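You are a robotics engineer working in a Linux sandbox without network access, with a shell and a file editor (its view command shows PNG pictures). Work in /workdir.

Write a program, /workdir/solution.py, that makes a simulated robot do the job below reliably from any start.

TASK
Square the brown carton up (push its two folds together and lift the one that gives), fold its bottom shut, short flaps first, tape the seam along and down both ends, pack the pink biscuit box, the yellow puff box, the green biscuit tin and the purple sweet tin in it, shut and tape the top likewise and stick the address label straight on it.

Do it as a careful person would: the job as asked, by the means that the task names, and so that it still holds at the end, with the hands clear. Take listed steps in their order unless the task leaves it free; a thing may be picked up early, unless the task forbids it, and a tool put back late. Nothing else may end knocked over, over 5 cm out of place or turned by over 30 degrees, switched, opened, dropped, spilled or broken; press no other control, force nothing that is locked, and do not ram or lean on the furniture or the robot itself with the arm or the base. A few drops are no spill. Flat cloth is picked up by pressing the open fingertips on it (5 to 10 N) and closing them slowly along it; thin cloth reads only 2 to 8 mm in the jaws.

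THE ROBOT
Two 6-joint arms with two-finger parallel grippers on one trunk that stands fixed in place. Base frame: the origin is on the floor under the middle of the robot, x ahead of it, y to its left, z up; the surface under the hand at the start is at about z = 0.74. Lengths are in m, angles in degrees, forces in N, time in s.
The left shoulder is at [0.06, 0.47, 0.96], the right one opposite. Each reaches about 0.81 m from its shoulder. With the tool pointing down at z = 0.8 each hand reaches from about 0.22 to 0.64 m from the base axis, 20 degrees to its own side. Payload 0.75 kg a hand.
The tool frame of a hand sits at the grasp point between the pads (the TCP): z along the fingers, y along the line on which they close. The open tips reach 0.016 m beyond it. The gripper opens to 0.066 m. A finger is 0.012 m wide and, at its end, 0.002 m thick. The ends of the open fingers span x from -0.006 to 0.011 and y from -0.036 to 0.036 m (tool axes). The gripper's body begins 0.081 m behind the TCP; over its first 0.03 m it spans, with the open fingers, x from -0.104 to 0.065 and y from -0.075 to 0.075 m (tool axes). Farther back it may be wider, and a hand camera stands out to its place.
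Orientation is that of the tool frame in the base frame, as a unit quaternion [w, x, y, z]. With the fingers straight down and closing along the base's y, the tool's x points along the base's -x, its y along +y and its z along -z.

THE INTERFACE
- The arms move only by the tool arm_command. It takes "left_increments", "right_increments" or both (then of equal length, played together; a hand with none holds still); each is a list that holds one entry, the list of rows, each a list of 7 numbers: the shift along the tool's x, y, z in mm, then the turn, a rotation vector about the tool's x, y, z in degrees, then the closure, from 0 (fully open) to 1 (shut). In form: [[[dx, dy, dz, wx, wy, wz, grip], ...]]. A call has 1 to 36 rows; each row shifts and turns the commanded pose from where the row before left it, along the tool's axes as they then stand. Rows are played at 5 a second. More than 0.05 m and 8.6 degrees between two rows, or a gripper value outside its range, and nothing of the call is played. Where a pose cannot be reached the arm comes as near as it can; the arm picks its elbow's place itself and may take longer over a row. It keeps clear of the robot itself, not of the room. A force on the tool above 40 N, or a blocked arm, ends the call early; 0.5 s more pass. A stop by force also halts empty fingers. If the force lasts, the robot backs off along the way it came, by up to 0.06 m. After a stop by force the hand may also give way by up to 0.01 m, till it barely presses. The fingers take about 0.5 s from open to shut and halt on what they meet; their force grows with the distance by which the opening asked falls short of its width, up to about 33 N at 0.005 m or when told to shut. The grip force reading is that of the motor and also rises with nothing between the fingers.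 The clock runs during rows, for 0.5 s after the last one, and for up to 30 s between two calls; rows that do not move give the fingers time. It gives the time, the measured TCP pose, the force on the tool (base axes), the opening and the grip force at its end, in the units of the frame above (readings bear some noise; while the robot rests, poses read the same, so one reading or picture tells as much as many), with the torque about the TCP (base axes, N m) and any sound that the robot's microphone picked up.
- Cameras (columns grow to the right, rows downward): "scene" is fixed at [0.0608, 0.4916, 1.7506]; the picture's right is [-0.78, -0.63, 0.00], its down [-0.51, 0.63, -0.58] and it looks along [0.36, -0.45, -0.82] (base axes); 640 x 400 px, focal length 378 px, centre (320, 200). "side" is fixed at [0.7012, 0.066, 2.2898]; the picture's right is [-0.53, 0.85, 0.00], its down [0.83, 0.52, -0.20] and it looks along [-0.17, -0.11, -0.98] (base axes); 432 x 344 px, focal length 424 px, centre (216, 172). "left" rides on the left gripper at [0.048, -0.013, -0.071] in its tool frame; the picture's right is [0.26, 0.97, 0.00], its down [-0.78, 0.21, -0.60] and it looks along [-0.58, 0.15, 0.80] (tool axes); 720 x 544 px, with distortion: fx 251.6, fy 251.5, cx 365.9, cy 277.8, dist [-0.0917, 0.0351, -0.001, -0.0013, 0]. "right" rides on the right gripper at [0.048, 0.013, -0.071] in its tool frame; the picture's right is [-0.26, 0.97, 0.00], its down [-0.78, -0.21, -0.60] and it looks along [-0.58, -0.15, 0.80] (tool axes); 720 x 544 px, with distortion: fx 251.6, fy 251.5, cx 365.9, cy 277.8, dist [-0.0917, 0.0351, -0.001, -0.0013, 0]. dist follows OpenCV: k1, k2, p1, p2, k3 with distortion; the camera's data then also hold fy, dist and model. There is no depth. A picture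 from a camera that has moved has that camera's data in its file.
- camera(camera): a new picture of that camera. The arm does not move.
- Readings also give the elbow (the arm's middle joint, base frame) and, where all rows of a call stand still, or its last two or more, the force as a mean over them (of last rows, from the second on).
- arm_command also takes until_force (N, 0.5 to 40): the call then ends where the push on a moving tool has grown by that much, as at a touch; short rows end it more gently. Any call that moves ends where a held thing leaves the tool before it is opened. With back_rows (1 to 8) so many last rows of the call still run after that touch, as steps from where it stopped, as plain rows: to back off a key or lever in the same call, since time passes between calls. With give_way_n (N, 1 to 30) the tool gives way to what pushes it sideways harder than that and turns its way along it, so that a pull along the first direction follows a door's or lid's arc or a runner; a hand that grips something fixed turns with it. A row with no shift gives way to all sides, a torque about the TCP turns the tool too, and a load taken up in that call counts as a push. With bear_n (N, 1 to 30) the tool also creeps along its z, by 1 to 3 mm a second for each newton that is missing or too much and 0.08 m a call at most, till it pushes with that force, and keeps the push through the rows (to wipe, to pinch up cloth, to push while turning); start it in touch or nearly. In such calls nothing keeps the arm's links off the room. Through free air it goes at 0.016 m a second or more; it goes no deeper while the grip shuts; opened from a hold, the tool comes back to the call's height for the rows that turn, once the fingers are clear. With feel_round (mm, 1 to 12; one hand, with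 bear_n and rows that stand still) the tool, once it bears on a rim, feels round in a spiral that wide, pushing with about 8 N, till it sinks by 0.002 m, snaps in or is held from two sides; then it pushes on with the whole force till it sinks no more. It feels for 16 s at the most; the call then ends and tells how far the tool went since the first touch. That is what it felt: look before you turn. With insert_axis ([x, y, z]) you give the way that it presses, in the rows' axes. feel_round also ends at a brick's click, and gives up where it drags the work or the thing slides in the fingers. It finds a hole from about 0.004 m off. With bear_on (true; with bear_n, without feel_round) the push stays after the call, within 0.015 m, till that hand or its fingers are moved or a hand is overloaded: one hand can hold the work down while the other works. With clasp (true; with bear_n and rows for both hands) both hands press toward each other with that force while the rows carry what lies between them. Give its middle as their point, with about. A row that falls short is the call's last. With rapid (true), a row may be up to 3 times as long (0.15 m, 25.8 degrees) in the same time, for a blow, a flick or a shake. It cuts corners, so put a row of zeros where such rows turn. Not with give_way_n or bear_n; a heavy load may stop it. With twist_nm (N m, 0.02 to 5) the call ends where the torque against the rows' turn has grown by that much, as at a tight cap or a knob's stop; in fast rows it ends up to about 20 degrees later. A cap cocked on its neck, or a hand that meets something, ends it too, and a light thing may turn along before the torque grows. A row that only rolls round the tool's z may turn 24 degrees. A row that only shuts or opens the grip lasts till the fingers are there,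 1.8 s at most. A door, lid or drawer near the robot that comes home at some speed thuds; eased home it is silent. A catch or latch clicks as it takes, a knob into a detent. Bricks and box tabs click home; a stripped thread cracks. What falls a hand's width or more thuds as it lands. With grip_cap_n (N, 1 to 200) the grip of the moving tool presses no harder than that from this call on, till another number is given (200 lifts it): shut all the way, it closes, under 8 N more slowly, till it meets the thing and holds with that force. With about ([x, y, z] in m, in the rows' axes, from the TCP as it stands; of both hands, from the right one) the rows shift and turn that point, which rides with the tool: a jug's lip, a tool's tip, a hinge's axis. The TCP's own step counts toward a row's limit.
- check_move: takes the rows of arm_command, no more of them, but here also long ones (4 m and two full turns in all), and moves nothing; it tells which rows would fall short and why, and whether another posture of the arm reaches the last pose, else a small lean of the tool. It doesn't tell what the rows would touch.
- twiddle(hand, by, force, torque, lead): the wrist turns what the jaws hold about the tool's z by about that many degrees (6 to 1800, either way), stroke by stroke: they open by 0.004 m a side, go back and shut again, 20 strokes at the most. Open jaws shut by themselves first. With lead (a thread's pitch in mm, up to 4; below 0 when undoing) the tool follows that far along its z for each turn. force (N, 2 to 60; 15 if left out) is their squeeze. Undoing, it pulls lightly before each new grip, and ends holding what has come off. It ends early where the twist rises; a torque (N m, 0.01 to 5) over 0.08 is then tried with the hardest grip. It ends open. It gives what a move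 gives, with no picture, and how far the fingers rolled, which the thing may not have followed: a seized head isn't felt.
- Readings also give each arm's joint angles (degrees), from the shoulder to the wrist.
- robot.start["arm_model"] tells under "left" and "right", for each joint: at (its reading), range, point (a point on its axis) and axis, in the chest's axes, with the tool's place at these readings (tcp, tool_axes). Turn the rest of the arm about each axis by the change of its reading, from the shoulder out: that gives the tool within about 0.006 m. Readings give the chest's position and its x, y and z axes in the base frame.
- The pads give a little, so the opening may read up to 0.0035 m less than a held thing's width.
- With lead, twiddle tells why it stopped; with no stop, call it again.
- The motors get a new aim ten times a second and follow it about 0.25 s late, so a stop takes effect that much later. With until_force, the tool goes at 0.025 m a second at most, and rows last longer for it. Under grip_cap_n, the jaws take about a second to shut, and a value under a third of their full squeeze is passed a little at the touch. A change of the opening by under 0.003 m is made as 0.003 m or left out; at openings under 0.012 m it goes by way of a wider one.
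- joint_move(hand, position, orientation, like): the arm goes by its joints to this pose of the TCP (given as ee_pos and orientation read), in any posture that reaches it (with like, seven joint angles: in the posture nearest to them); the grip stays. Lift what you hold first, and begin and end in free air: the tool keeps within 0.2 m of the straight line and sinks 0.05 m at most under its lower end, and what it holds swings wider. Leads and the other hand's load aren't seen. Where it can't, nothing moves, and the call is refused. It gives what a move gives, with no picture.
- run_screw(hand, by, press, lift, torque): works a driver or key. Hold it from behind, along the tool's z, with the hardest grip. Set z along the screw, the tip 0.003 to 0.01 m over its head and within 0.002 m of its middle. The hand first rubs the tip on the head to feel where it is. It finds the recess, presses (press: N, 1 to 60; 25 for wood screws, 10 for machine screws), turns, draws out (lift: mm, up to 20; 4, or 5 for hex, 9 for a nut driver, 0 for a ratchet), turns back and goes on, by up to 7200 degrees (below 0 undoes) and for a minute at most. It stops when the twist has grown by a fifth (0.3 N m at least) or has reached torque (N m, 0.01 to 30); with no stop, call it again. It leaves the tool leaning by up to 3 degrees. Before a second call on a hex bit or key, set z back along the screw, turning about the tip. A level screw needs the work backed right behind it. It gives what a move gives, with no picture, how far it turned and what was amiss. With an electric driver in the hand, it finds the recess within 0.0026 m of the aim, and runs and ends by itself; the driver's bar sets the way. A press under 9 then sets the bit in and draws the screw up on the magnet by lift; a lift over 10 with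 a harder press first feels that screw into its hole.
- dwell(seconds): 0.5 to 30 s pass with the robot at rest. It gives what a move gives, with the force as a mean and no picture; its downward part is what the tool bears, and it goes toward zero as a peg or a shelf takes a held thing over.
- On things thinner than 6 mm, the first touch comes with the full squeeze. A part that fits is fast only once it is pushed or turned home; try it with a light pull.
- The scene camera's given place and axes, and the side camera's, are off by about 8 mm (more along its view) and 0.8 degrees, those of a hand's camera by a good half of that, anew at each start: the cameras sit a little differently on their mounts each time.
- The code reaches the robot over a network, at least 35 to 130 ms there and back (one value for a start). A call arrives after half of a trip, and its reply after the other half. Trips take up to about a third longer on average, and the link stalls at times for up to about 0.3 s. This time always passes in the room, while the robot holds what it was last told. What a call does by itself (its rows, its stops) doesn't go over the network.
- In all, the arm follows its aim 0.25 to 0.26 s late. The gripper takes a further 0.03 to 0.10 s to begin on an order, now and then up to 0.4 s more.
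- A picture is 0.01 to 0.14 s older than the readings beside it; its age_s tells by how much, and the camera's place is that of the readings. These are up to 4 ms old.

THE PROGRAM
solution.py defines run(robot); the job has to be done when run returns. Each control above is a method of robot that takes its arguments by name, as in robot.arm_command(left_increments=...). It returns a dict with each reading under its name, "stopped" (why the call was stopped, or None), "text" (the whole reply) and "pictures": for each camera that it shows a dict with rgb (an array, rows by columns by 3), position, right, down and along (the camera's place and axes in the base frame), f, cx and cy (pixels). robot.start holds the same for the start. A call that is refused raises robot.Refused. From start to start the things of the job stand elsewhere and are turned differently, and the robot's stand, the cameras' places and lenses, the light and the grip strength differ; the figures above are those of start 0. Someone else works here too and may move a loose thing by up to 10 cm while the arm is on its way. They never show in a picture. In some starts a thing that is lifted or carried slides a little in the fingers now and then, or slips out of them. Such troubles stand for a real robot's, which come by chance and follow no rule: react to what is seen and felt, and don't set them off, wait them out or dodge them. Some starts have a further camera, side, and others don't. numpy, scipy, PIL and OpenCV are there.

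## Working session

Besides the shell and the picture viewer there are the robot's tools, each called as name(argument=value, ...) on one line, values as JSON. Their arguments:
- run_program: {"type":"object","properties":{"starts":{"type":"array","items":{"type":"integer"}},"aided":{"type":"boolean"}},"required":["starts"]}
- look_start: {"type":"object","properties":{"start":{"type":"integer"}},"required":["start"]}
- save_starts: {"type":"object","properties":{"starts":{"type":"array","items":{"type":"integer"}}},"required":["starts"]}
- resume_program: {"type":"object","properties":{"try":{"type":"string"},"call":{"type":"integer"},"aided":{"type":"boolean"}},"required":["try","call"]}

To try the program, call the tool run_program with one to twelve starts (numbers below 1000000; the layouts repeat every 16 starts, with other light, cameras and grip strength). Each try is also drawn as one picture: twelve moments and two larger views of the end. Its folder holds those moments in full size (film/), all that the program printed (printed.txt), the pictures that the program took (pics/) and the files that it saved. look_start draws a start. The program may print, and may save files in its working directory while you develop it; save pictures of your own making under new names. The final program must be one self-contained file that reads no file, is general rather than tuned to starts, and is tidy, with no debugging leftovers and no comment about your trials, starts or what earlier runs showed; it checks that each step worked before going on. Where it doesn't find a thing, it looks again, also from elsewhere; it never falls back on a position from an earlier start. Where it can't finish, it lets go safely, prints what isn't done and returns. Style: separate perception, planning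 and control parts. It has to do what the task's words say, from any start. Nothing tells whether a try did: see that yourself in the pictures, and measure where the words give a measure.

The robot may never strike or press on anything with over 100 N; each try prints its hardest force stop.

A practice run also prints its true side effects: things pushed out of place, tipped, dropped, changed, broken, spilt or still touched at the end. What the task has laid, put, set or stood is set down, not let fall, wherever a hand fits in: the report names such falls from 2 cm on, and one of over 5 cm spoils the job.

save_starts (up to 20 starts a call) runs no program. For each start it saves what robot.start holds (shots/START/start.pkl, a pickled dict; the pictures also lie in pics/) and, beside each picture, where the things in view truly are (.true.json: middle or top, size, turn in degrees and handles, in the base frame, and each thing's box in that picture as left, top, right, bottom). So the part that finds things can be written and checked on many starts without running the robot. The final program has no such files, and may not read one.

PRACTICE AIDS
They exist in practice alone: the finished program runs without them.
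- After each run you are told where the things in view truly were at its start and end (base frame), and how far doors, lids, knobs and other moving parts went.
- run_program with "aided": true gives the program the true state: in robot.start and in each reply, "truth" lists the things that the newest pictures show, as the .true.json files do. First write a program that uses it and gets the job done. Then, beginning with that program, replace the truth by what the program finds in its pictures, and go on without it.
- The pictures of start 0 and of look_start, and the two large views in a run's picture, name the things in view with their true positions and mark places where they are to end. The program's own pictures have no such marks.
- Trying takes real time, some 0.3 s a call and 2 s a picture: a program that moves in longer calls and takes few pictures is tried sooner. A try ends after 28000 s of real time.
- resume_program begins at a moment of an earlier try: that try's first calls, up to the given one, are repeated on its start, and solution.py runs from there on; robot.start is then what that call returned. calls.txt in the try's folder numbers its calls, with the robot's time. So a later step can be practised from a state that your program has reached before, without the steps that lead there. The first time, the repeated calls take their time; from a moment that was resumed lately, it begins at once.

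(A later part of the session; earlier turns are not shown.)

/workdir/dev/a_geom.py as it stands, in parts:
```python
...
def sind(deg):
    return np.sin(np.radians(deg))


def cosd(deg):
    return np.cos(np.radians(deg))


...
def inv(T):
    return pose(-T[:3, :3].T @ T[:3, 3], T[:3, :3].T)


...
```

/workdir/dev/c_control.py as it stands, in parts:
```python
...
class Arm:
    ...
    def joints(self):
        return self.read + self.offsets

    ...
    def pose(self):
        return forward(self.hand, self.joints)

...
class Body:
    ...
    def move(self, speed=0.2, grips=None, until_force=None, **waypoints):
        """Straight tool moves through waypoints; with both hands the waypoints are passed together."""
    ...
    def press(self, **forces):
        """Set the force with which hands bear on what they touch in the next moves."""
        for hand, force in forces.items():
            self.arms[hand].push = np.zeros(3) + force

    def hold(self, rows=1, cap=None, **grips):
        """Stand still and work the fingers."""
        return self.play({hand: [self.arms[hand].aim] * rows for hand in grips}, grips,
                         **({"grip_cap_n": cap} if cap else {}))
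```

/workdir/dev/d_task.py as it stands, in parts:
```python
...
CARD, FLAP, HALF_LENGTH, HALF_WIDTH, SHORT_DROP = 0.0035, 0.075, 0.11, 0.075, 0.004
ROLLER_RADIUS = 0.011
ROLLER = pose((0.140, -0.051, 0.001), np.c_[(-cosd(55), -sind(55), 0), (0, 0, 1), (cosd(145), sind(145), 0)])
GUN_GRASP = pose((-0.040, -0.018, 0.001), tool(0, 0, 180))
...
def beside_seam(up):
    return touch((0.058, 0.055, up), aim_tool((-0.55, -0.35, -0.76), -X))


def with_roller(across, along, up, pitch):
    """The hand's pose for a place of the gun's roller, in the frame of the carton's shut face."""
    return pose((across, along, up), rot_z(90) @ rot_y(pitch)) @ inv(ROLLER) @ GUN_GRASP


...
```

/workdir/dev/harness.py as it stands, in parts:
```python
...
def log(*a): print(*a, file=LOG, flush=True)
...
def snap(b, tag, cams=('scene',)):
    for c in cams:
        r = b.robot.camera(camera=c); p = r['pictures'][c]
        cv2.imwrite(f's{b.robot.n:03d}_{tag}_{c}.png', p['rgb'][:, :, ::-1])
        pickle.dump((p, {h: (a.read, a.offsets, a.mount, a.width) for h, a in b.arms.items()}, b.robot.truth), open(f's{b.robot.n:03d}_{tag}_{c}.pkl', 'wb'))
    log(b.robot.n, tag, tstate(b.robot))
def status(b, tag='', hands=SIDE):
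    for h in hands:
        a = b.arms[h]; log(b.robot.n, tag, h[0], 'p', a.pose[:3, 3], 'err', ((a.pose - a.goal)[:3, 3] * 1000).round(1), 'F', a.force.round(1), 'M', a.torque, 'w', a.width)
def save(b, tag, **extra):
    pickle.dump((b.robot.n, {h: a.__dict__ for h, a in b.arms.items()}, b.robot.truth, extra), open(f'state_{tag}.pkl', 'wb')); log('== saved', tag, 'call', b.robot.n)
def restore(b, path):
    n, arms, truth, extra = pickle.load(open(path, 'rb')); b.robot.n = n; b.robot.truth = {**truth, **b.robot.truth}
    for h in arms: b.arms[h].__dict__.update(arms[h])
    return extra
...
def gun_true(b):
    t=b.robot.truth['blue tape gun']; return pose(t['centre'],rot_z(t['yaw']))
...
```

```bash
/workdir/dev/last "s*scene.png" -c 4 -s 1.5 --crop 150,20,470,300
```

```text
051_start2/
150 touch carton [0.373, -0.085, 0.864] yaw -45.0 tilt 90 bbf=90 btf~1 bw=92 fbf=90 ftf=1 lbf=97 ltf~0 lw=88 rbf=96 rtf~-0 rw=88 
150 touch l p [0.394 0.003 0.93 ] err [-0.2 -0.2 -0.6] F [-1.3  0.4 17.9] M [ 0.22 -0.08  0.25] w 0.065
150 touch r p [ 0.611 -0.212  0.977] err [-1.5  4.4 -4.8] F [ 9.6 -2.5 -7.2] M [-0.57 -0.46 -0.07] w 0.0218
    gun-model [2.2 2.8 2.6] {'yaw': 133.0, 'tilt': 92, 'foot_top_z': [0.773, 1.099], 'handles': [[0.633, -0.231, 1.023]], 'at': 208.2} roller S [ 0.001 -0.126 -0.066]
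   ! 151 210.4 heard: rip
152 wall carton [0.373, -0.085, 0.864] yaw -45.0 tilt 90 bbf=90 btf~1 bw=92 fbf=90 ftf=1 lbf=97 ltf~0 lw=88 rbf=96 rtf~-0 rw=88 
152 wall l p [0.393 0.003 0.93 ] err [-0.5  0.3 -0.6] F [-1.4  1.4 15.1] M [-0.11 -0.13 -0.09] w 0.065
152 wall r p [ 0.607 -0.208  1.018] err [-5.5  8.5 -8.8] F [ 4.2 -3.  -8.7] M [-0.5  -0.69 -0.02] w 0.0218
    gun-model [2.9 2.7 1.8] {'yaw': 134.0, 'tilt': 91, 'foot_top_z': [0.812, 1.141], 'handles': [[0.628, -0.225, 1.065]], 'at': 210.4} roller S [-0.002 -0.123 -0.027]
   ! 153 212.3 heard: rip
156 edge carton [0.373, -0.085, 0.864] yaw -45.0 tilt 90 bbf=90 btf~1 bw=92 fbf=90 ftf=1 lbf=97 ltf~0 lw=88 rbf=96 rtf~-0 rw=88 
156 edge l p [0.393 0.003 0.93 ] err [-0.5  0.2 -0.6] F [-0.7  1.8 14.4] M [-0.08 -0.14 -0.05] w 0.065
156 edge r p [ 0.539 -0.142  1.089] err [  6.5  -5.4 -17.8] F [ 6.1  2.3 -5.8] M [-0.02 -0.15  0.06] w 0.0218
    gun-model [1.4 3.7 1.6] {'yaw': -54.0, 'tilt': 90, 'foot_top_z': [0.896, 1.207], 'handles': [[0.539, -0.138, 1.144]], 'at': 216.6} roller S [-0.006 -0.124 -0.004]
   ! 157 220.1 heard: rip
158 top1 carton [0.373, -0.085, 0.864] yaw -45.0 tilt 90 bbf=90 btf~1 bw=92 fbf=90 ftf=1 lbf=97 ltf~0 lw=88 rbf=96 rtf~-0 rw=88 
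158 top1 l p [0.393 0.003 0.93 ] err [-0.4  0.2 -0.7] F [-0.6  0.3 15.5] M [ 0.01 -0.11  0.  ] w 0.065
158 top1 r p [ 0.454 -0.058  1.106] err [-0.1 -0.  -3.1] F [1.6 1.5 0.6] M [-0.08 -0.06  0.03] w 0.0224
    gun-model [1.7 0.6 2.1] {'yaw': -43.0, 'tilt': 90, 'foot_top_z': [0.91, 1.241], 'handles': [[0.44, -0.044, 1.157]], 'at': 220.1} roller S [-0.003 -0.053  0.012]
== saved top1 call 158
161 beside carton [0.372, -0.086, 0.864] yaw -45.0 tilt 90 bbf=90 btf=-0 bw=92 fbf=90 ftf~1 lbf=97 ltf~0 lw=88 rbf=96 rtf~-0 rw=88 
161 beside l p [0.434 0.058 0.939] err [ 0.1 -0.  13.8] F [-3.3  6.9 26.1] M [ 0.6   0.75 -0.25] w 0.0657
161 beside r p [ 0.455 -0.059  1.107] err [ 0.6 -0.8 -2.5] F [ 0.8  0.  -0.5] M [-0.06 -0.05 -0.01] w 0.0221
    gun-model [0.2 1.3 1.8] {'yaw': -44.0, 'tilt': 90, 'foot_top_z': [0.91, 1.241], 'handles': [[0.442, -0.045, 1.159]], 'at': 226.5} roller S [-0.003 -0.053  0.012]
== saved beside call 161
   ! 162 230.1 heard: rip, rip
163 top2 carton [0.372, -0.086, 0.864] yaw -45.0 tilt 90 bbf=90 btf=-0 bw=92 fbf=90 ftf~1 lbf=97 ltf~0 lw=88 rbf=96 rtf~-0 rw=88 
163 top2 l p [0.434 0.058 0.939] err [ 0.3  0.1 13.5] F [-3.   5.  27.8] M [ 0.56  0.73 -0.18] w 0.0653
163 top2 r p [0.38  0.02  1.101] err [ 5.  -1.2 -3.4] F [-1.6 -3.7  3.2] M [-0.28 -0.11  0.  ] w 0.0218
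    gun-model [-1.6  1.1  0.9] {'yaw': -44.0, 'tilt': 90, 'foot_top_z': [0.909, 1.239], 'handles': [[0.361, 0.038, 1.149]], 'at': 230.1} roller S [0.001 0.02  0.013]
   ! 164 234.2 heard: rip, rip
165 top3 carton [0.372, -0.086, 0.864] yaw -45.0 tilt 90 bbf=90 btf=-0 bw=92 fbf=90 ftf~1 lbf=97 ltf~0 lw=88 rbf=96 rtf~-0 rw=88 
165 top3 l p [0.434 0.058 0.939] err [ 0.2  0.2 13.5] F [-2.6  4.8 26.7] M [ 0.57  0.75 -0.17] w 0.0653
165 top3 r p [0.289 0.109 1.071] err [ 4.1 -2.1 -6.6] F [-0.3 -5.5  1.3] M [-0.31 -0.32  0.09] w 0.0218
    gun-model [-1.6  0.9  1.1] {'yaw': -44.0, 'tilt': 90, 'foot_top_z': [0.908, 1.207], 'handles': [[0.259, 0.137, 1.108]], 'at': 234.2} roller S [-0.001  0.09   0.012]
== saved top3 call 165
```

View /workdir/v/a.png

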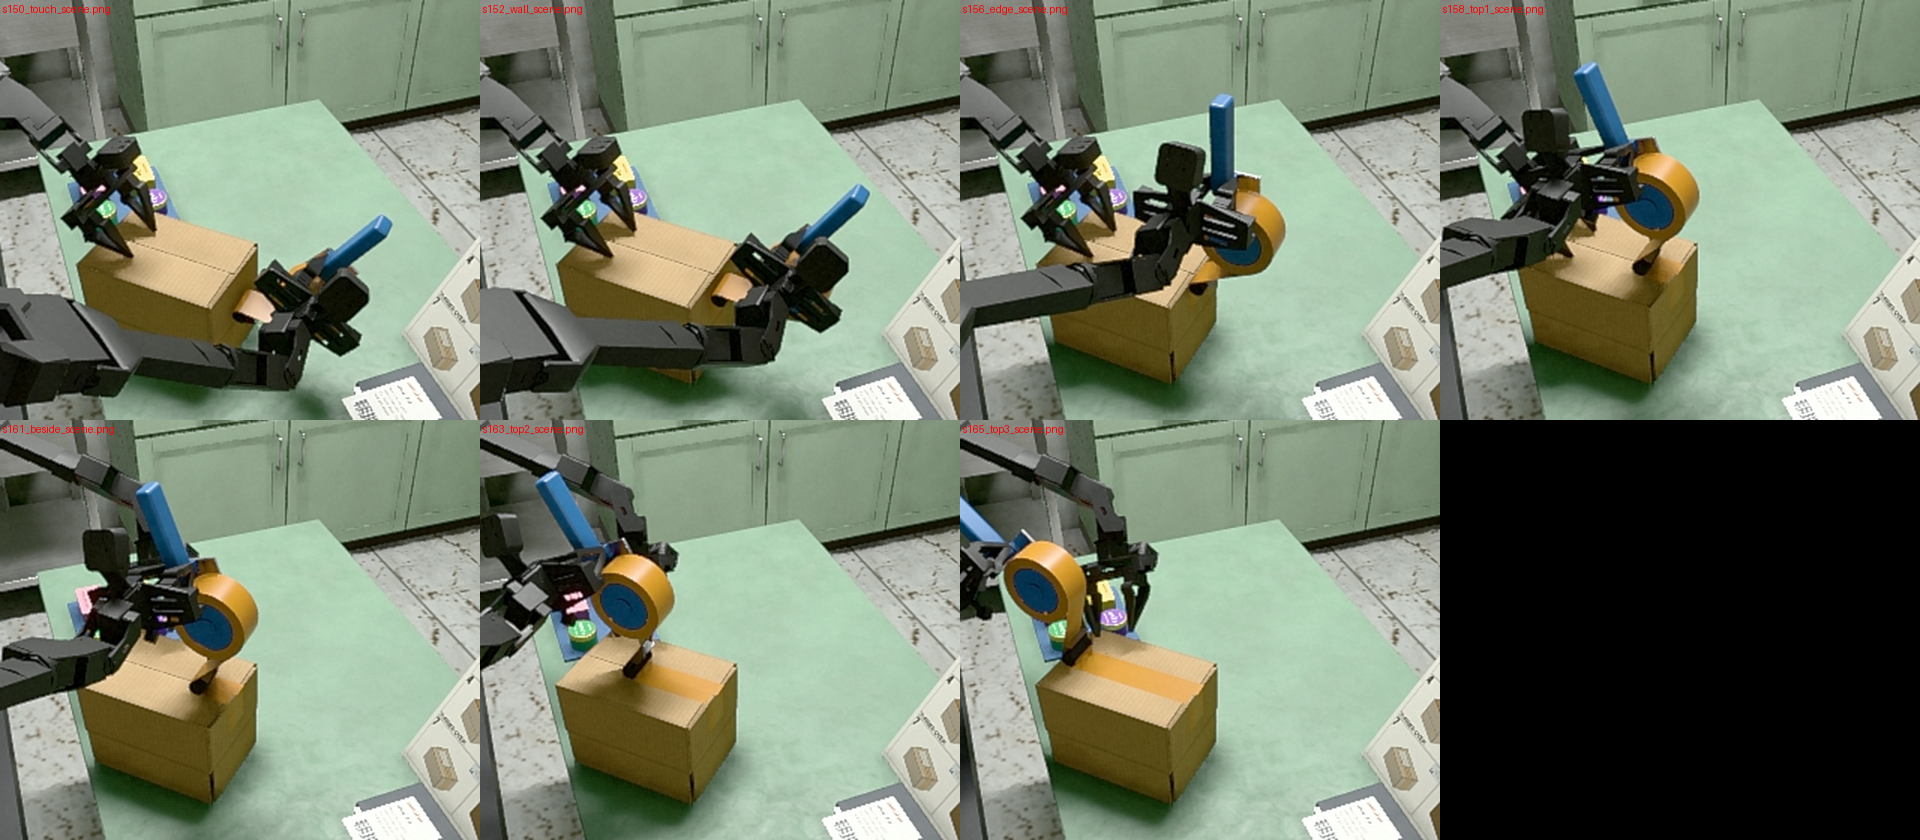

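```bash
cd /workdir/dev; cat >> harness.py <<'E'
def gs(b,tag,cams=('scene',)):
    R=b.arms['right']; snap(b,tag,cams); status(b,tag)
    t=b.robot.truth['blue tape gun']; G=inv(b.S)@R.pose@inv(GUN_GRASP)@ROLLER; log('    gun-model',((gun_true(b)-R.pose@inv(GUN_GRASP))[:3,3]*1000).round(1), t['tilt'], 'roller S', G[:3,3], 'pitch', round(-np.degrees(np.arcsin(G[2,0])),1), R.joints.round())
E
cat > e6.py <<'E'
def experiment(b):
    S=restore(b,'../051_start2/state_top3.pkl')['S']; L,R=b.arms['left'],b.arms['right']; b.S=S
    V=S[:3,:3]; E=HALF_LENGTH+CARD; r=ROLLER_RADIUS
    b.move(0.04,right=S@with_roller(0,E,CARD+r,20)); gs(b,'top4')
    for a in (30,60,90):
        b.press(right=V@(0,-7*sind(a),-7*cosd(a)))
        b.move(0.03,right=[S@with_roller(0,E+r*sind(t),CARD+r*cosd(t),20) for t in (a-15,a)]); gs(b,f'e{a}')
    b.move(0.03,right=S@with_roller(0,E+r,-0.025,20)); gs(b,'w1')
    b.move(0.03,right=S@with_roller(0,E+r,-0.05,20)); gs(b,'w2'); save(b,'w2',S=S)
    for p in (10,0,-10,-20):
        b.move(0.04,right=S@with_roller(0,E+r,-0.05,p)); gs(b,f'p{p}')
    b.press(right=0); b.move(0.04,right=S@with_roller(0,E+r+0.03,-0.05,-20)); gs(b,'off',('left','scene'))
E
./mk e6.py
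```

```text
(no output)
```

resume_program(try="051_start2", call=165, aided=true)

```text
start 2: the program ran to its end; ended at 250 s after 23 calls; force stops 0; side effects: post carton back bottom is still touched; post gun is still touched; picture: runs/052_start2/film.png
truly, at the start (base frame, m): brown carton middle [0.45, 0.045, 0.742], turned -90.0 degrees; pink biscuit box middle [0.372, 0.39, 0.766], turned -90.0 degrees; brown carton inside top [0.407, 0.045, 0.818], turned -90.0 degrees; yellow puff box middle [0.468, 0.39, 0.766], turned -90.0 degrees; green biscuit tin middle [0.372, 0.282, 0.766], turned -90.0 degrees; purple sweet tin middle [0.468, 0.282, 0.766], turned -90.0 degrees; address label middle [0.654, -0.345, 0.815], turned -90.0 degrees; order board middle [0.42, 0.345, 0.744], turned -90.0 degrees; brown carton back bottom flap middle [0.363, -0.105, 0.751], turned to 0.0 degrees (shut 90.0, open 0.0); brown carton front bottom flap middle [0.363, 0.045, 0.742], turned to 0.0 degrees (shut 90.0, open 0.0); brown carton left bottom flap middle [0.367, 0.08, 0.748], turned to 0.0 degrees (shut 90.0, open 0.0); brown carton right bottom flap middle [0.367, -0.14, 0.744], turned to -0.0 degrees (shut 90.0, open 0.0); brown carton back wall middle [0.45, -0.105, 0.751], turned to 178.0 degrees (shut 90.0, open 0.0); brown carton left wall middle [0.45, 0.08, 0.748], turned to 2.0 degrees (shut 90.0, open 0.0); brown carton right wall middle [0.45, -0.14, 0.744], turned to 2.0 degrees (shut 90.0, open 0.0); brown carton back top flap middle [0.536, -0.105, 0.751], turned to 0.0 degrees (shut 90.0, open 0.0)
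truly, at the end (base frame, m): brown carton middle [0.372, -0.085, 0.864], turned -45.0 degrees; pink biscuit box middle [0.372, 0.39, 0.766], turned -90.0 degrees; brown carton inside top [0.426, -0.031, 0.906], turned -45.0 degrees; yellow puff box middle [0.468, 0.39, 0.766], turned -90.0 degrees; green biscuit tin middle [0.372, 0.282, 0.766], turned -90.0 degrees; purple sweet tin middle [0.473, 0.284, 0.766], turned -90.0 degrees; address label middle [0.654, -0.345, 0.815], turned -90.0 degrees; blue tape gun middle [0.35, 0.058, 1.065], turned -33.0 degrees; brown carton back bottom flap middle [0.458, -0.008, 0.912], turned to 90.5 degrees (shut 90.0, open 0.0); brown carton left bottom flap middle [0.375, 0.018, 0.903], turned to 97.3 degrees (shut 90.0, open 0.0); brown carton back wall middle [0.484, 0.019, 0.864], turned to 92.4 degrees (shut 90.0, open 0.0); brown carton left wall middle [0.349, 0.046, 0.864], turned to 87.6 degrees (shut 90.0, open 0.0); brown carton front bottom flap middle [0.399, -0.058, 0.912], turned to 90.5 degrees (shut 90.0, open 0.0); brown carton right bottom flap middle [0.482, -0.084, 0.904], turned to 96.6 degrees (shut 90.0, open 0.0); brown carton right wall middle [0.508, -0.112, 0.864], turned to 87.6 degrees (shut 90.0, open 0.0); brown carton front top flap middle [0.373, -0.085, 0.778], turned to 1.5 degrees (shut 90.0, open 0.0)
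truly, parts that move: brown carton back bottom flap turns from 90 (shut) to 0 (open) degrees: 0 at the start, 0 to 90.5 on the way, 90.5 at the end; brown carton front bottom flap turns from 90 (shut) to 0 (open) degrees: 0 at the start, 0 to 90.5 on the way, 90.5 at the end; brown carton left bottom flap turns from 90 (shut) to 0 (open) degrees: 0 at the start, 0 to 97.3 on the way, 97.3 at the end; brown carton right bottom flap turns from 90 (shut) to 0 (open) degrees: -0 at the start, -0 to 96.6 on the way, 96.6 at the end; brown carton back wall turns from 90 (shut) to 0 (open) degrees: 178 at the start, 92.3 to 178 on the way, 92.4 at the end; brown carton left wall turns from 90 (shut) to 0 (open) degrees: 2 at the start, 2 to 87.7 on the way, 87.6 at the end; brown carton right wall turns from 90 (shut) to 0 (open) degrees: 2 at the start, 2 to 87.7 on the way, 87.6 at the end; brown carton back top flap turns from 90 (shut) to 0 (open) degrees: 0 at the start, 0 to 0 on the way, 0 at the end
```

```bash
/workdir/dev/last "s*scene.png" -c 4 -s 1.5 --crop 120,20,440,300
```

```text
052_start2/
   ! 166 236.2 heard: rip
167 top4 carton [0.372, -0.086, 0.864] yaw -45.0 tilt 90 bbf=90 btf~-0 bw=92 fbf=90 ftf=2 lbf=97 ltf~0 lw=88 rbf=96 rtf~-0 rw=88 
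167 top4 l p [0.434 0.058 0.939] err [ 0.2 -0.  13.3] F [-2.9  6.4 27.3] M [ 0.57  0.7  -0.22] w 0.0653
167 top4 r p [0.263 0.137 1.049] err [ 5.1 -1.4 -7.8] F [ 0.6 -5.1  1.4] M [-0.33 -0.22  0.  ] w 0.0218
    gun-model [-1.9  0.6  1.2] 89 roller S [-0.001  0.104  0.011] pitch 22.1 [  83.   30.   87.   61.  -45. -108.]
169 e30 carton [0.372, -0.086, 0.864] yaw -45.0 tilt 90 bbf=90 btf~-0 bw=92 fbf=90 ftf=2 lbf=97 ltf~0 lw=88 rbf=96 rtf~-0 rw=88 
169 e30 l p [0.434 0.058 0.939] err [ 0.2 -0.  13.3] F [-2.8  5.4 26.4] M [ 0.54  0.74 -0.16] w 0.0653
169 e30 r p [0.269 0.136 1.05 ] err [14.9 -6.3 -5.5] F [-0.1 -5.   1.5] M [-0.22 -0.2   0.06] w 0.0218
    gun-model [-1.2  1.1  0.7] 90 roller S [0.001 0.101 0.011] pitch 21.6 [  82.   31.   86.   61.  -46. -108.]
   ! 170 237.9 heard: rip
171 e60 carton [0.372, -0.086, 0.864] yaw -45.0 tilt 90 bbf=90 btf~-0 bw=92 fbf=90 ftf=2 lbf=97 ltf~0 lw=88 rbf=96 rtf~-0 rw=88 
171 e60 l p [0.434 0.058 0.939] err [ 0.2 -0.  13.3] F [-4.2  5.8 27.2] M [ 0.54  0.72 -0.19] w 0.0653
171 e60 r p [0.282 0.132 1.049] err [ 31.1 -12.7  -2.9] F [-0.4 -5.9  0.8] M [-0.24 -0.09  0.05] w 0.0218
    gun-model [-0.8  0.6  0.7] 90 roller S [0.005 0.087 0.011] pitch 22.1 [  81.   31.   86.   61.  -47. -108.]
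173 e90 carton [0.372, -0.086, 0.864] yaw -45.0 tilt 90 bbf=90 btf~-0 bw=92 fbf=90 ftf=2 lbf=97 ltf~0 lw=88 rbf=96 rtf~-0 rw=88 
173 e90 l p [0.434 0.058 0.939] err [ 0.2 -0.  13.3] F [-3.6  5.4 25.9] M [ 0.51  0.73 -0.16] w 0.0653
173 e90 r p [0.288 0.132 1.048] err [ 37.4 -13.5   1.6] F [-0.8 -5.   0. ] M [-0.21  0.04  0.06] w 0.0218
    gun-model [-1.9  0.6  1.4] 91 roller S [0.009 0.083 0.011] pitch 22.6 [  81.   32.   85.   60.  -47. -108.]
175 w1 carton [0.372, -0.086, 0.864] yaw -45.0 tilt 90 bbf=90 btf~-0 bw=92 fbf=90 ftf=2 lbf=97 ltf~0 lw=88 rbf=96 rtf~-0 rw=88 
175 w1 l p [0.434 0.058 0.939] err [ 0.2 -0.  13.3] F [-2.6  5.3 26.2] M [ 0.52  0.73 -0.17] w 0.0653
175 w1 r p [0.288 0.134 1.031] err [ 37.5 -11.8  13. ] F [-0.9  1.8  6.5] M [-0.81 -0.44  0.04] w 0.0221
    gun-model [-2.3  1.1  2.7] 92 roller S [0.013 0.074 0.006] pitch 27.3 [  81.   34.   86.   56.  -50. -109.]
177 w2 carton [0.372, -0.086, 0.864] yaw -45.0 tilt 90 bbf=90 btf~-0 bw=92 fbf=90 ftf=2 lbf=97 ltf~0 lw=88 rbf=96 rtf~-0 rw=88 
177 w2 l p [0.434 0.058 0.939] err [ 0.3 -0.  13.3] F [-3.6  5.3 26.4] M [ 0.54  0.66 -0.18] w 0.0653
177 w2 r p [0.286 0.135 1.007] err [ 36.  -11.1  14.3] F [-0.5  2.6  6.3] M [-0.99 -0.65 -0.18] w 0.0238
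    gun-model [-2.8  2.4  7.4] 92 roller S [ 0.012  0.073 -0.014] pitch 28.8 [  81.   37.   86.   54.  -52. -107.]
== saved w2 call 177
179 p10 carton [0.372, -0.086, 0.864] yaw -45.0 tilt 90 bbf=90 btf~-0 bw=92 fbf=90 ftf=2 lbf=97 ltf~0 lw=88 rbf=96 rtf~-0 rw=88 
179 p10 l p [0.434 0.058 0.939] err [ 0.3 -0.1 13.2] F [-2.9  4.5 26.2] M [ 0.51  0.71 -0.18] w 0.0653
179 p10 r p [0.299 0.117 1.033] err [ 31.5 -11.6  20. ] F [-0.9  5.4  4.9] M [-0.81 -0.68 -0.21] w 0.0241
    gun-model [-1.6  1.   8.2] 94 roller S [ 0.014  0.073 -0.013] pitch 18.4 [ 79.  32.  90.  52. -50. -95.]
181 p0 carton [0.372, -0.086, 0.864] yaw -45.0 tilt 90 bbf=90 btf~-0 bw=92 fbf=90 ftf=2 lbf=97 ltf~0 lw=88 rbf=96 rtf~-0 rw=88 
181 p0 l p [0.434 0.058 0.939] err [ 0.3 -0.1 13.2] F [-3.6  3.9 25.6] M [ 0.48  0.72 -0.17] w 0.0653
181 p0 r p [0.316 0.098 1.056] err [ 29.4 -11.4  26.9] F [0.  5.5 7.4] M [-0.85 -0.75 -0.11] w 0.0241
    gun-model [-0.3  0.4  8.4] 94 roller S [ 0.017  0.07  -0.009] pitch 9.0 [ 76.  27.  94.  49. -47. -84.]
183 p-10 carton [0.372, -0.086, 0.864] yaw -45.0 tilt 90 bbf=90 btf~-0 bw=92 fbf=90 ftf=2 lbf=97 ltf~0 lw=88 rbf=96 rtf~-0 rw=88 
183 p-10 l p [0.434 0.058 0.939] err [ 0.4 -0.  13.2] F [-2.8  3.9 25.3] M [ 0.46  0.73 -0.17] w 0.0653
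183 p-10 r p [0.336 0.073 1.076] err [ 27.7 -14.2  36.6] F [-1.4  3.7 11.5] M [-0.97 -0.65 -0.28] w 0.0241
    gun-model [-0.1 -0.7  8.9] 96 roller S [ 0.02   0.068 -0.004] pitch -1.2 [ 73.  23.  98.  45. -46. -71.]
185 p-20 carton [0.372, -0.086, 0.864] yaw -45.0 tilt 90 bbf=90 btf~-0 bw=92 fbf=90 ftf=2 lbf=97 ltf~0 lw=88 rbf=96 rtf~-0 rw=88 
185 p-20 l p [0.435 0.058 0.939] err [ 1.1  0.4 13.2] F [-2.7  5.8 25.6] M [ 0.53  0.82 -0.17] w 0.0657
185 p-20 r p [0.357 0.05  1.092] err [ 26.  -15.2  46.9] F [-2.   1.8 16.2] M [-1.09 -0.56 -0.13] w 0.0241
    gun-model [ 0.7 -1.6  7.3] 97 roller S [0.023 0.067 0.002] pitch -11.1 [ 69.  19. 101.  40. -44. -58.]
188 off carton [0.372, -0.085, 0.864] yaw -45.0 tilt 90 bbf=90 btf~-0 bw=92 fbf=90 ftf=2 lbf=97 ltf~0 lw=88 rbf=97 rtf~-0 rw=88 
188 off l p [0.435 0.058 0.939] err [ 1.2  0.5 13.1] F [-3.5  6.2 26.6] M [ 0.54  0.7  -0.08] w 0.0653
188 off r p [0.321 0.082 1.083] err [11.5 -4.8 38.3] F [ 1.4 -4.6 15.6] M [-1.35 -1.58  0.01] w 0.0257
    gun-model [ 3.3 -2.3  9.9] 99 roller S [ 0.02   0.11  -0.005] pitch -9.4 [ 74.  22.  98.  44. -45. -63.]
```

View /workdir/v/a.png

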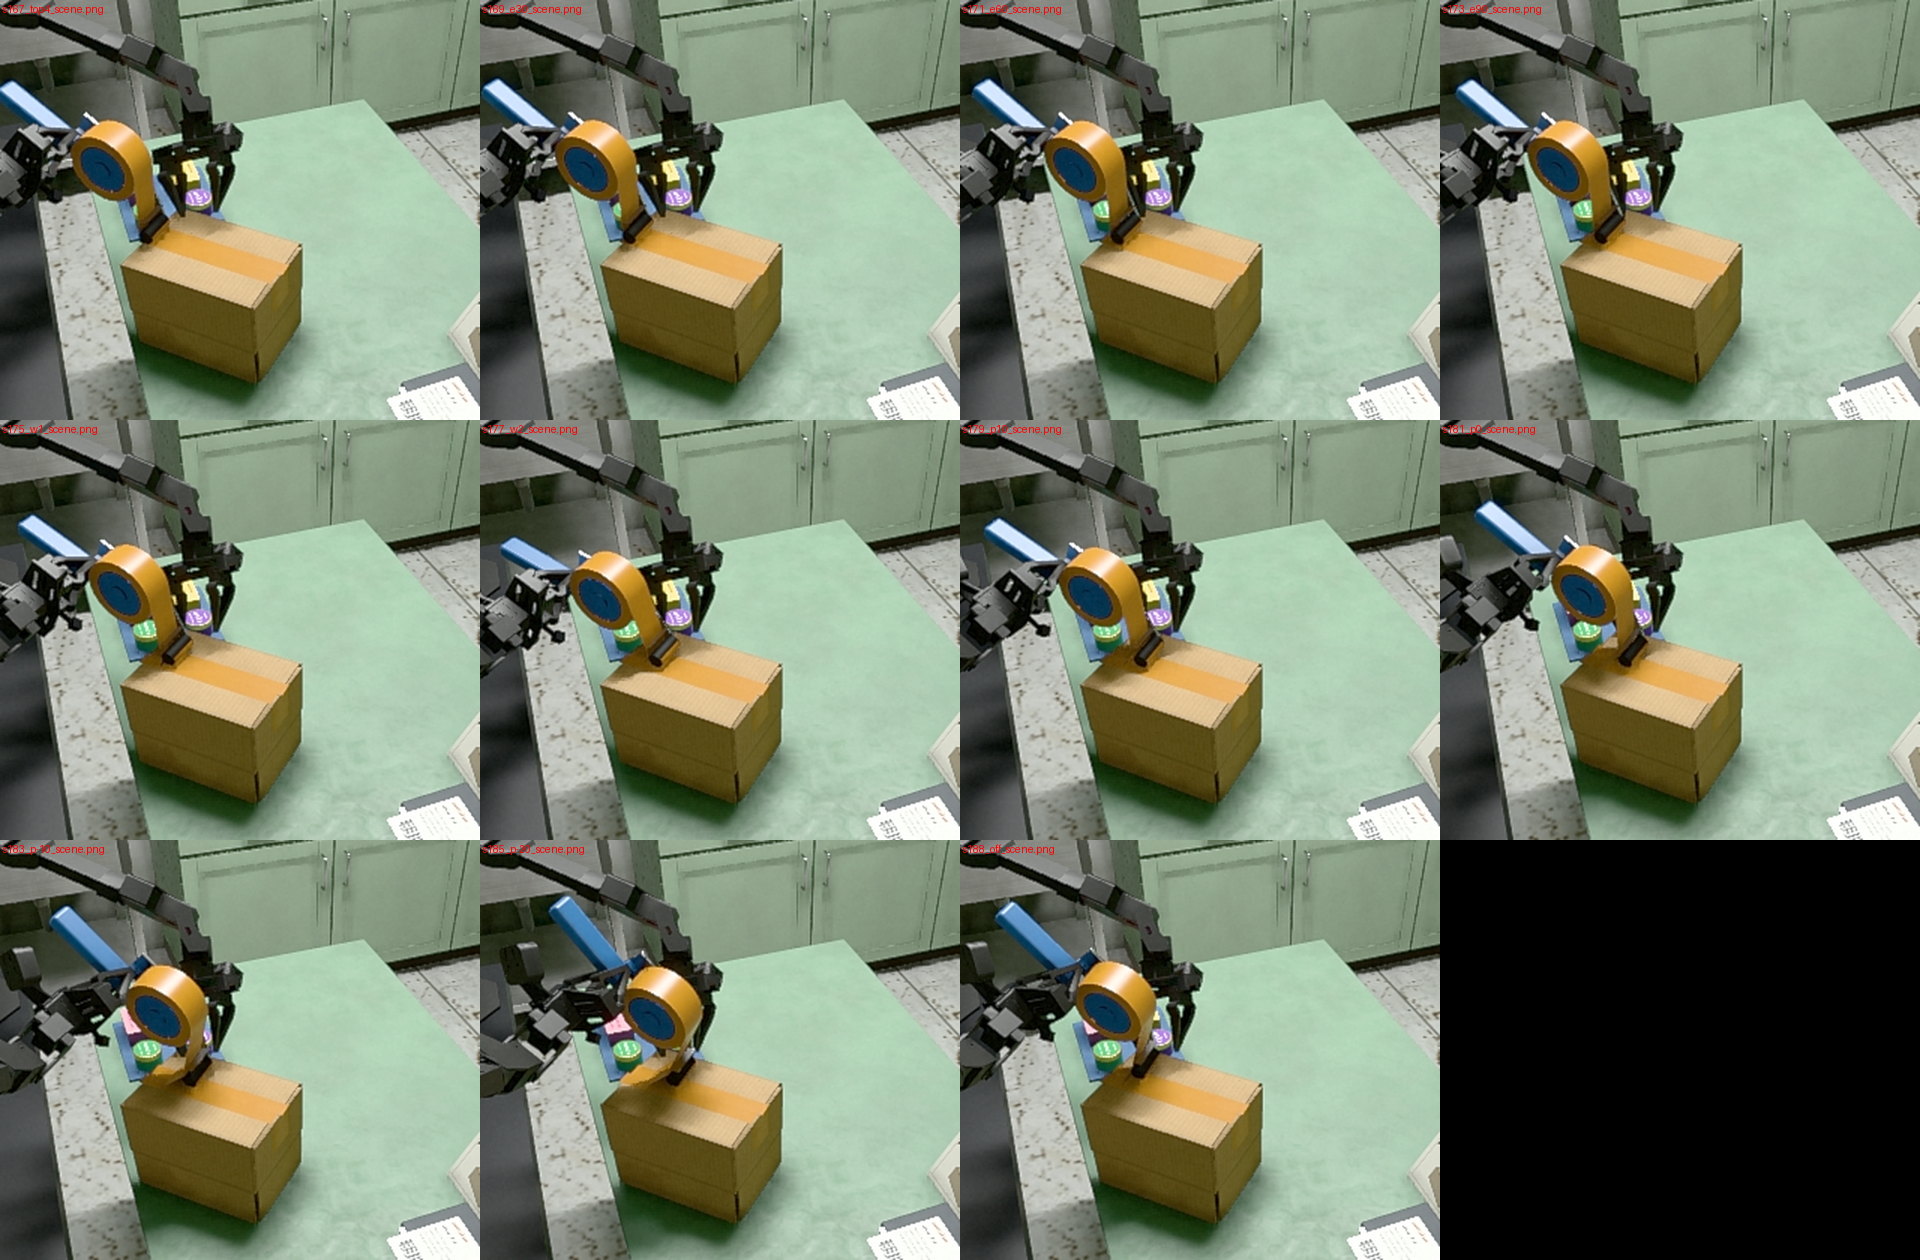

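```bash
cd /workdir/dev; cat > e6.py <<'E'
def experiment(b):
    S=restore(b,'../051_start2/state_top3.pkl')['S']; L,R=b.arms['left'],b.arms['right']; b.S=S
    V=S[:3,:3]; E=HALF_LENGTH+CARD; r=ROLLER_RADIUS
    b.press(right=V@(0,1.5,-7)); b.move(0.04,right=S@with_roller(0,E,CARD+r,20)); gs(b,'top4')
    b.press(right=V@(0,0,-4)); b.move(0.03,right=S@with_roller(0,E+r+0.008,CARD+r*0.5,20)); gs(b,'over')
    b.press(right=0); b.move(0.03,right=S@with_roller(0,E+r+0.006,-0.005,20)); gs(b,'down')
    b.press(right=V@(0,-6,0)); b.move(0.03,right=S@with_roller(0,E+r,-0.005,20));b.hold(1,right=1); gs(b,'press')
    b.move(0.03,right=S@with_roller(0,E+r,-0.025,20)); gs(b,'w1')
    b.move(0.03,right=S@with_roller(0,E+r,-0.05,20)); gs(b,'w2'); save(b,'w2',S=S)
    for p in (10,0,-10,-20):
        b.move(0.04,right=S@with_roller(0,E+r,-0.05,p)); gs(b,f'p{p}')
    b.press(right=0); b.move(0.04,right=S@with_roller(0,E+r+0.03,-0.05,-20)); gs(b,'off',('left','scene'))
    b.press(left=0); b.move(0.1,left=S@beside_seam(0.05)); 
    b.move(0.1,right=[S@with_roller(0,E+r+0.05,0.03,-20),S@with_roller(0,0.0,0.12,-20)]); gs(b,'away',('left','scene')); save(b,'away',S=S)
E
./mk e6.py
```

```text
(no output)
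```

resume_program(try="051_start2", call=165, aided=true)

```text
start 2: the program ran to its end; ended at 256 s after 28 calls; force stops 0; side effects: post gun is still touched; picture: runs/053_start2/film.png
truly, at the start (base frame, m): brown carton middle [0.45, 0.045, 0.742], turned -90.0 degrees; pink biscuit box middle [0.372, 0.39, 0.766], turned -90.0 degrees; brown carton inside top [0.407, 0.045, 0.818], turned -90.0 degrees; yellow puff box middle [0.468, 0.39, 0.766], turned -90.0 degrees; green biscuit tin middle [0.372, 0.282, 0.766], turned -90.0 degrees; purple sweet tin middle [0.468, 0.282, 0.766], turned -90.0 degrees; address label middle [0.654, -0.345, 0.815], turned -90.0 degrees; order board middle [0.42, 0.345, 0.744], turned -90.0 degrees; brown carton back bottom flap middle [0.363, -0.105, 0.751], turned to 0.0 degrees (shut 90.0, open 0.0); brown carton front bottom flap middle [0.363, 0.045, 0.742], turned to 0.0 degrees (shut 90.0, open 0.0); brown carton left bottom flap middle [0.367, 0.08, 0.748], turned to 0.0 degrees (shut 90.0, open 0.0); brown carton right bottom flap middle [0.367, -0.14, 0.744], turned to -0.0 degrees (shut 90.0, open 0.0); brown carton back wall middle [0.45, -0.105, 0.751], turned to 178.0 degrees (shut 90.0, open 0.0); brown carton left wall middle [0.45, 0.08, 0.748], turned to 2.0 degrees (shut 90.0, open 0.0); brown carton right wall middle [0.45, -0.14, 0.744], turned to 2.0 degrees (shut 90.0, open 0.0); brown carton back top flap middle [0.536, -0.105, 0.751], turned to 0.0 degrees (shut 90.0, open 0.0)
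truly, at the end (base frame, m): brown carton middle [0.373, -0.085, 0.864], turned -44.0 degrees; pink biscuit box middle [0.372, 0.39, 0.766], turned -90.0 degrees; brown carton inside top [0.426, -0.03, 0.906], turned -44.0 degrees; yellow puff box middle [0.468, 0.39, 0.766], turned -90.0 degrees; green biscuit tin middle [0.372, 0.282, 0.766], turned -90.0 degrees; purple sweet tin middle [0.473, 0.284, 0.766], turned -90.0 degrees; address label middle [0.654, -0.345, 0.815], turned -90.0 degrees; blue tape gun middle [0.438, -0.039, 1.171], turned -54.0 degrees; brown carton back bottom flap middle [0.458, -0.007, 0.912], turned to 90.5 degrees (shut 90.0, open 0.0); brown carton left bottom flap middle [0.375, 0.019, 0.903], turned to 97.2 degrees (shut 90.0, open 0.0); brown carton back wall middle [0.485, 0.021, 0.864], turned to 92.3 degrees (shut 90.0, open 0.0); brown carton front bottom flap middle [0.399, -0.058, 0.912], turned to 90.5 degrees (shut 90.0, open 0.0); brown carton left wall middle [0.349, 0.046, 0.864], turned to 87.7 degrees (shut 90.0, open 0.0); brown carton right bottom flap middle [0.482, -0.083, 0.904], turned to 96.5 degrees (shut 90.0, open 0.0); brown carton right wall middle [0.508, -0.111, 0.864], turned to 87.7 degrees (shut 90.0, open 0.0); brown carton front top flap middle [0.373, -0.084, 0.778], turned to 1.3 degrees (shut 90.0, open 0.0)
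truly, parts that move: brown carton back bottom flap turns from 90 (shut) to 0 (open) degrees: 0 at the start, 0 to 90.5 on the way, 90.5 at the end; brown carton front bottom flap turns from 90 (shut) to 0 (open) degrees: 0 at the start, 0 to 90.5 on the way, 90.5 at the end; brown carton left bottom flap turns from 90 (shut) to 0 (open) degrees: 0 at the start, 0 to 97.3 on the way, 97.2 at the end; brown carton right bottom flap turns from 90 (shut) to 0 (open) degrees: -0 at the start, -0 to 96.5 on the way, 96.5 at the end; brown carton back wall turns from 90 (shut) to 0 (open) degrees: 178 at the start, 92.3 to 178 on the way, 92.3 at the end; brown carton left wall turns from 90 (shut) to 0 (open) degrees: 2 at the start, 2 to 87.7 on the way, 87.7 at the end; brown carton right wall turns from 90 (shut) to 0 (open) degrees: 2 at the start, 2 to 87.7 on the way, 87.7 at the end; brown carton back top flap turns from 90 (shut) to 0 (open) degrees: 0 at the start, 0 to 0 on the way, 0 at the end
```

```bash
/workdir/dev/last "s*scene.png" -c 4 -s 1.5 --crop 120,20,440,300 | grep -v " l p "
```

```text
053_start2/
   ! 166 236.0 heard: rip
167 top4 carton [0.372, -0.086, 0.864] yaw -45.0 tilt 90 bbf=90 btf~-0 bw=92 fbf=90 ftf=2 lbf=97 ltf~0 lw=88 rbf=96 rtf~-0 rw=88 
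167 top4 r p [0.248 0.141 1.048] err [-9.8  3.4 -9.4] F [-0.4 -5.4 -3.2] M [ 0.16  0.17 -0.02] w 0.0218
    gun-model [-2.6  0.8 -3.2] 89 roller S [-0.005  0.124  0.004] pitch 19.4 [  84.   30.   87.   61.  -45. -106.]
169 over carton [0.372, -0.086, 0.864] yaw -45.0 tilt 90 bbf=90 btf~-0 bw=92 fbf=90 ftf=2 lbf=97 ltf~0 lw=88 rbf=96 rtf~-0 rw=88 
169 over r p [0.245 0.151 1.04 ] err [  1.   -0.5 -12. ] F [ 0.5 -6.3 -3. ] M [0.15 0.2  0.08] w 0.0218
    gun-model [-2.1  0.8  0.6] 89 roller S [-0.003  0.135 -0.006] pitch 18.4 [  85.   33.   83.   64.  -46. -107.]
171 down carton [0.372, -0.086, 0.864] yaw -45.0 tilt 90 bbf=90 btf~-0 bw=92 fbf=90 ftf=2 lbf=97 ltf~0 lw=88 rbf=96 rtf~-0 rw=88 
171 down r p [0.245 0.151 1.036] err [-0.4  0.7 -1.5] F [ 0.6  0.5 -2.1] M [0.13 0.29 0.04] w 0.0218
    gun-model [-1.4  0.9  0.9] 90 roller S [-0.001  0.134 -0.009] pitch 18.7 [  85.   34.   84.   61.  -47. -105.]
   ! 172 239.6 heard: rip
174 press carton [0.373, -0.086, 0.864] yaw -44.0 tilt 90 bbf=90 btf~-0 bw=92 fbf=90 ftf=2 lbf=97 ltf~0 lw=88 rbf=96 rtf~-0 rw=88 
174 press r p [0.263 0.145 1.035] err [13.2 -1.  -2.8] F [-2.  10.8 -6.3] M [ 0.65  0.54 -0.1 ] w 0.0218
    gun-model [-2.2  0.4 -0.7] 90 roller S [ 0.005  0.121 -0.014] pitch 17.2 [  83.   34.   84.   61.  -47. -103.]
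   ! 175 241.9 heard: rip
176 w1 carton [0.373, -0.086, 0.864] yaw -44.0 tilt 90 bbf=90 btf~-0 bw=92 fbf=90 ftf=2 lbf=97 ltf~0 lw=88 rbf=96 rtf~-0 rw=88 
176 w1 r p [0.264 0.142 1.018] err [14.  -3.4  0.3] F [-3.8  4.5 -1.8] M [ 0.53  0.67 -0.02] w 0.0218
    gun-model [-2.9  0.9 -1.4] 90 roller S [ 0.004  0.12  -0.032] pitch 16.8 [ 83.  35.  86.  59. -49. -99.]
   ! 177 243.5 heard: rip
178 w2 carton [0.373, -0.086, 0.864] yaw -44.0 tilt 90 bbf=90 btf~-0 bw=92 fbf=90 ftf=2 lbf=97 ltf~0 lw=88 rbf=96 rtf~-0 rw=88 
178 w2 r p [0.264 0.142 0.993] err [13.7 -4.   0.6] F [-3.4  4.  -0.9] M [ 0.58  0.69 -0.04] w 0.0218
    gun-model [-2.7  0.4 -0.9] 90 roller S [ 0.003  0.119 -0.056] pitch 17.0 [ 83.  37.  87.  56. -51. -95.]
== saved w2 call 178
   ! 179 245.0 heard: snap
180 p10 carton [0.373, -0.087, 0.864] yaw -44.0 tilt 90 bbf=90 btf~-0 bw=92 fbf=90 ftf=2 lbf=97 ltf~0 lw=88 rbf=96 rtf~-0 rw=88 
180 p10 r p [0.281 0.125 1.008] err [13.9 -3.2 -5. ] F [-0.9 11.  -7.8] M [ 0.66  0.36 -0.03] w 0.0218
    gun-model [-2.7  0.5 -1. ] 90 roller S [ 0.004  0.118 -0.059] pitch 7.8 [ 81.  34.  90.  54. -49. -85.]
182 p0 carton [0.373, -0.087, 0.864] yaw -44.0 tilt 90 bbf=90 btf~-0 bw=92 fbf=90 ftf=2 lbf=97 ltf~0 lw=88 rbf=96 rtf~-0 rw=88 
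182 p0 r p [0.294 0.107 1.031] err [ 6.8 -2.2  1.9] F [-1.2 11.1 -4.4] M [ 0.48  0.44 -0.18] w 0.0218
    gun-model [-2.6  1.  -1.2] 91 roller S [ 0.004  0.123 -0.05 ] pitch -1.7 [ 78.  29.  95.  50. -47. -73.]
184 p-10 carton [0.373, -0.087, 0.864] yaw -44.0 tilt 90 bbf=90 btf~-0 bw=92 fbf=90 ftf=2 lbf=97 ltf~0 lw=88 rbf=96 rtf~-0 rw=88 
184 p-10 r p [0.311 0.088 1.046] err [2.6 0.1 6.6] F [-2.6  9.8 -2. ] M [ 0.44  0.47 -0.16] w 0.0221
    gun-model [-2.7  1.2 -0.6] 91 roller S [ 0.005  0.128 -0.045] pitch -11.7 [ 75.  25.  98.  47. -45. -61.]
186 p-20 carton [0.373, -0.087, 0.864] yaw -44.0 tilt 90 bbf=90 btf~-0 bw=92 fbf=90 ftf=2 lbf=97 ltf~0 lw=88 rbf=96 rtf~-0 rw=88 
186 p-20 r p [0.333 0.065 1.059] err [ 2.5 -0.7 13.9] F [-2.4  9.5  1.2] M [ 0.61  0.52 -0.07] w 0.0221
    gun-model [-3.8  1.4 -0.5] 91 roller S [ 0.007  0.131 -0.037] pitch -22.8 [ 72.  21. 102.  41. -43. -46.]
189 off carton [0.373, -0.087, 0.864] yaw -44.0 tilt 90 bbf=90 btf~-0 bw=92 fbf=90 ftf=2 lbf=97 ltf~0 lw=88 rbf=96 rtf~-0 rw=88 
189 off r p [0.311 0.086 1.041] err [ 1.9 -1.1 -4.3] F [-2.  -4.7 -4.3] M [0.06 0.14 0.08] w 0.0221
    gun-model [-4.   1.3 -0.3] 89 roller S [-0.001  0.155 -0.054] pitch -20.7 [ 75.  25.  99.  47. -44. -52.]
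193 away carton [0.373, -0.085, 0.864] yaw -44.0 tilt 90 bbf=90 btf~-0 bw=92 fbf=90 ftf=1 lbf=97 ltf~0 lw=88 rbf=96 rtf~-0 rw=88 
193 away r p [ 0.422 -0.022  1.207] err [ 3.   0.9 -8.3] F [-0.1  1.8 -6.2] M [ 0.16  0.06 -0.07] w 0.0221
    gun-model [-3.2  1.9 -1.4] 88 roller S [0.    0.    0.112] pitch -20.5 [ 55.   4.  95.  52. -13. -66.]
== saved away call 193
```

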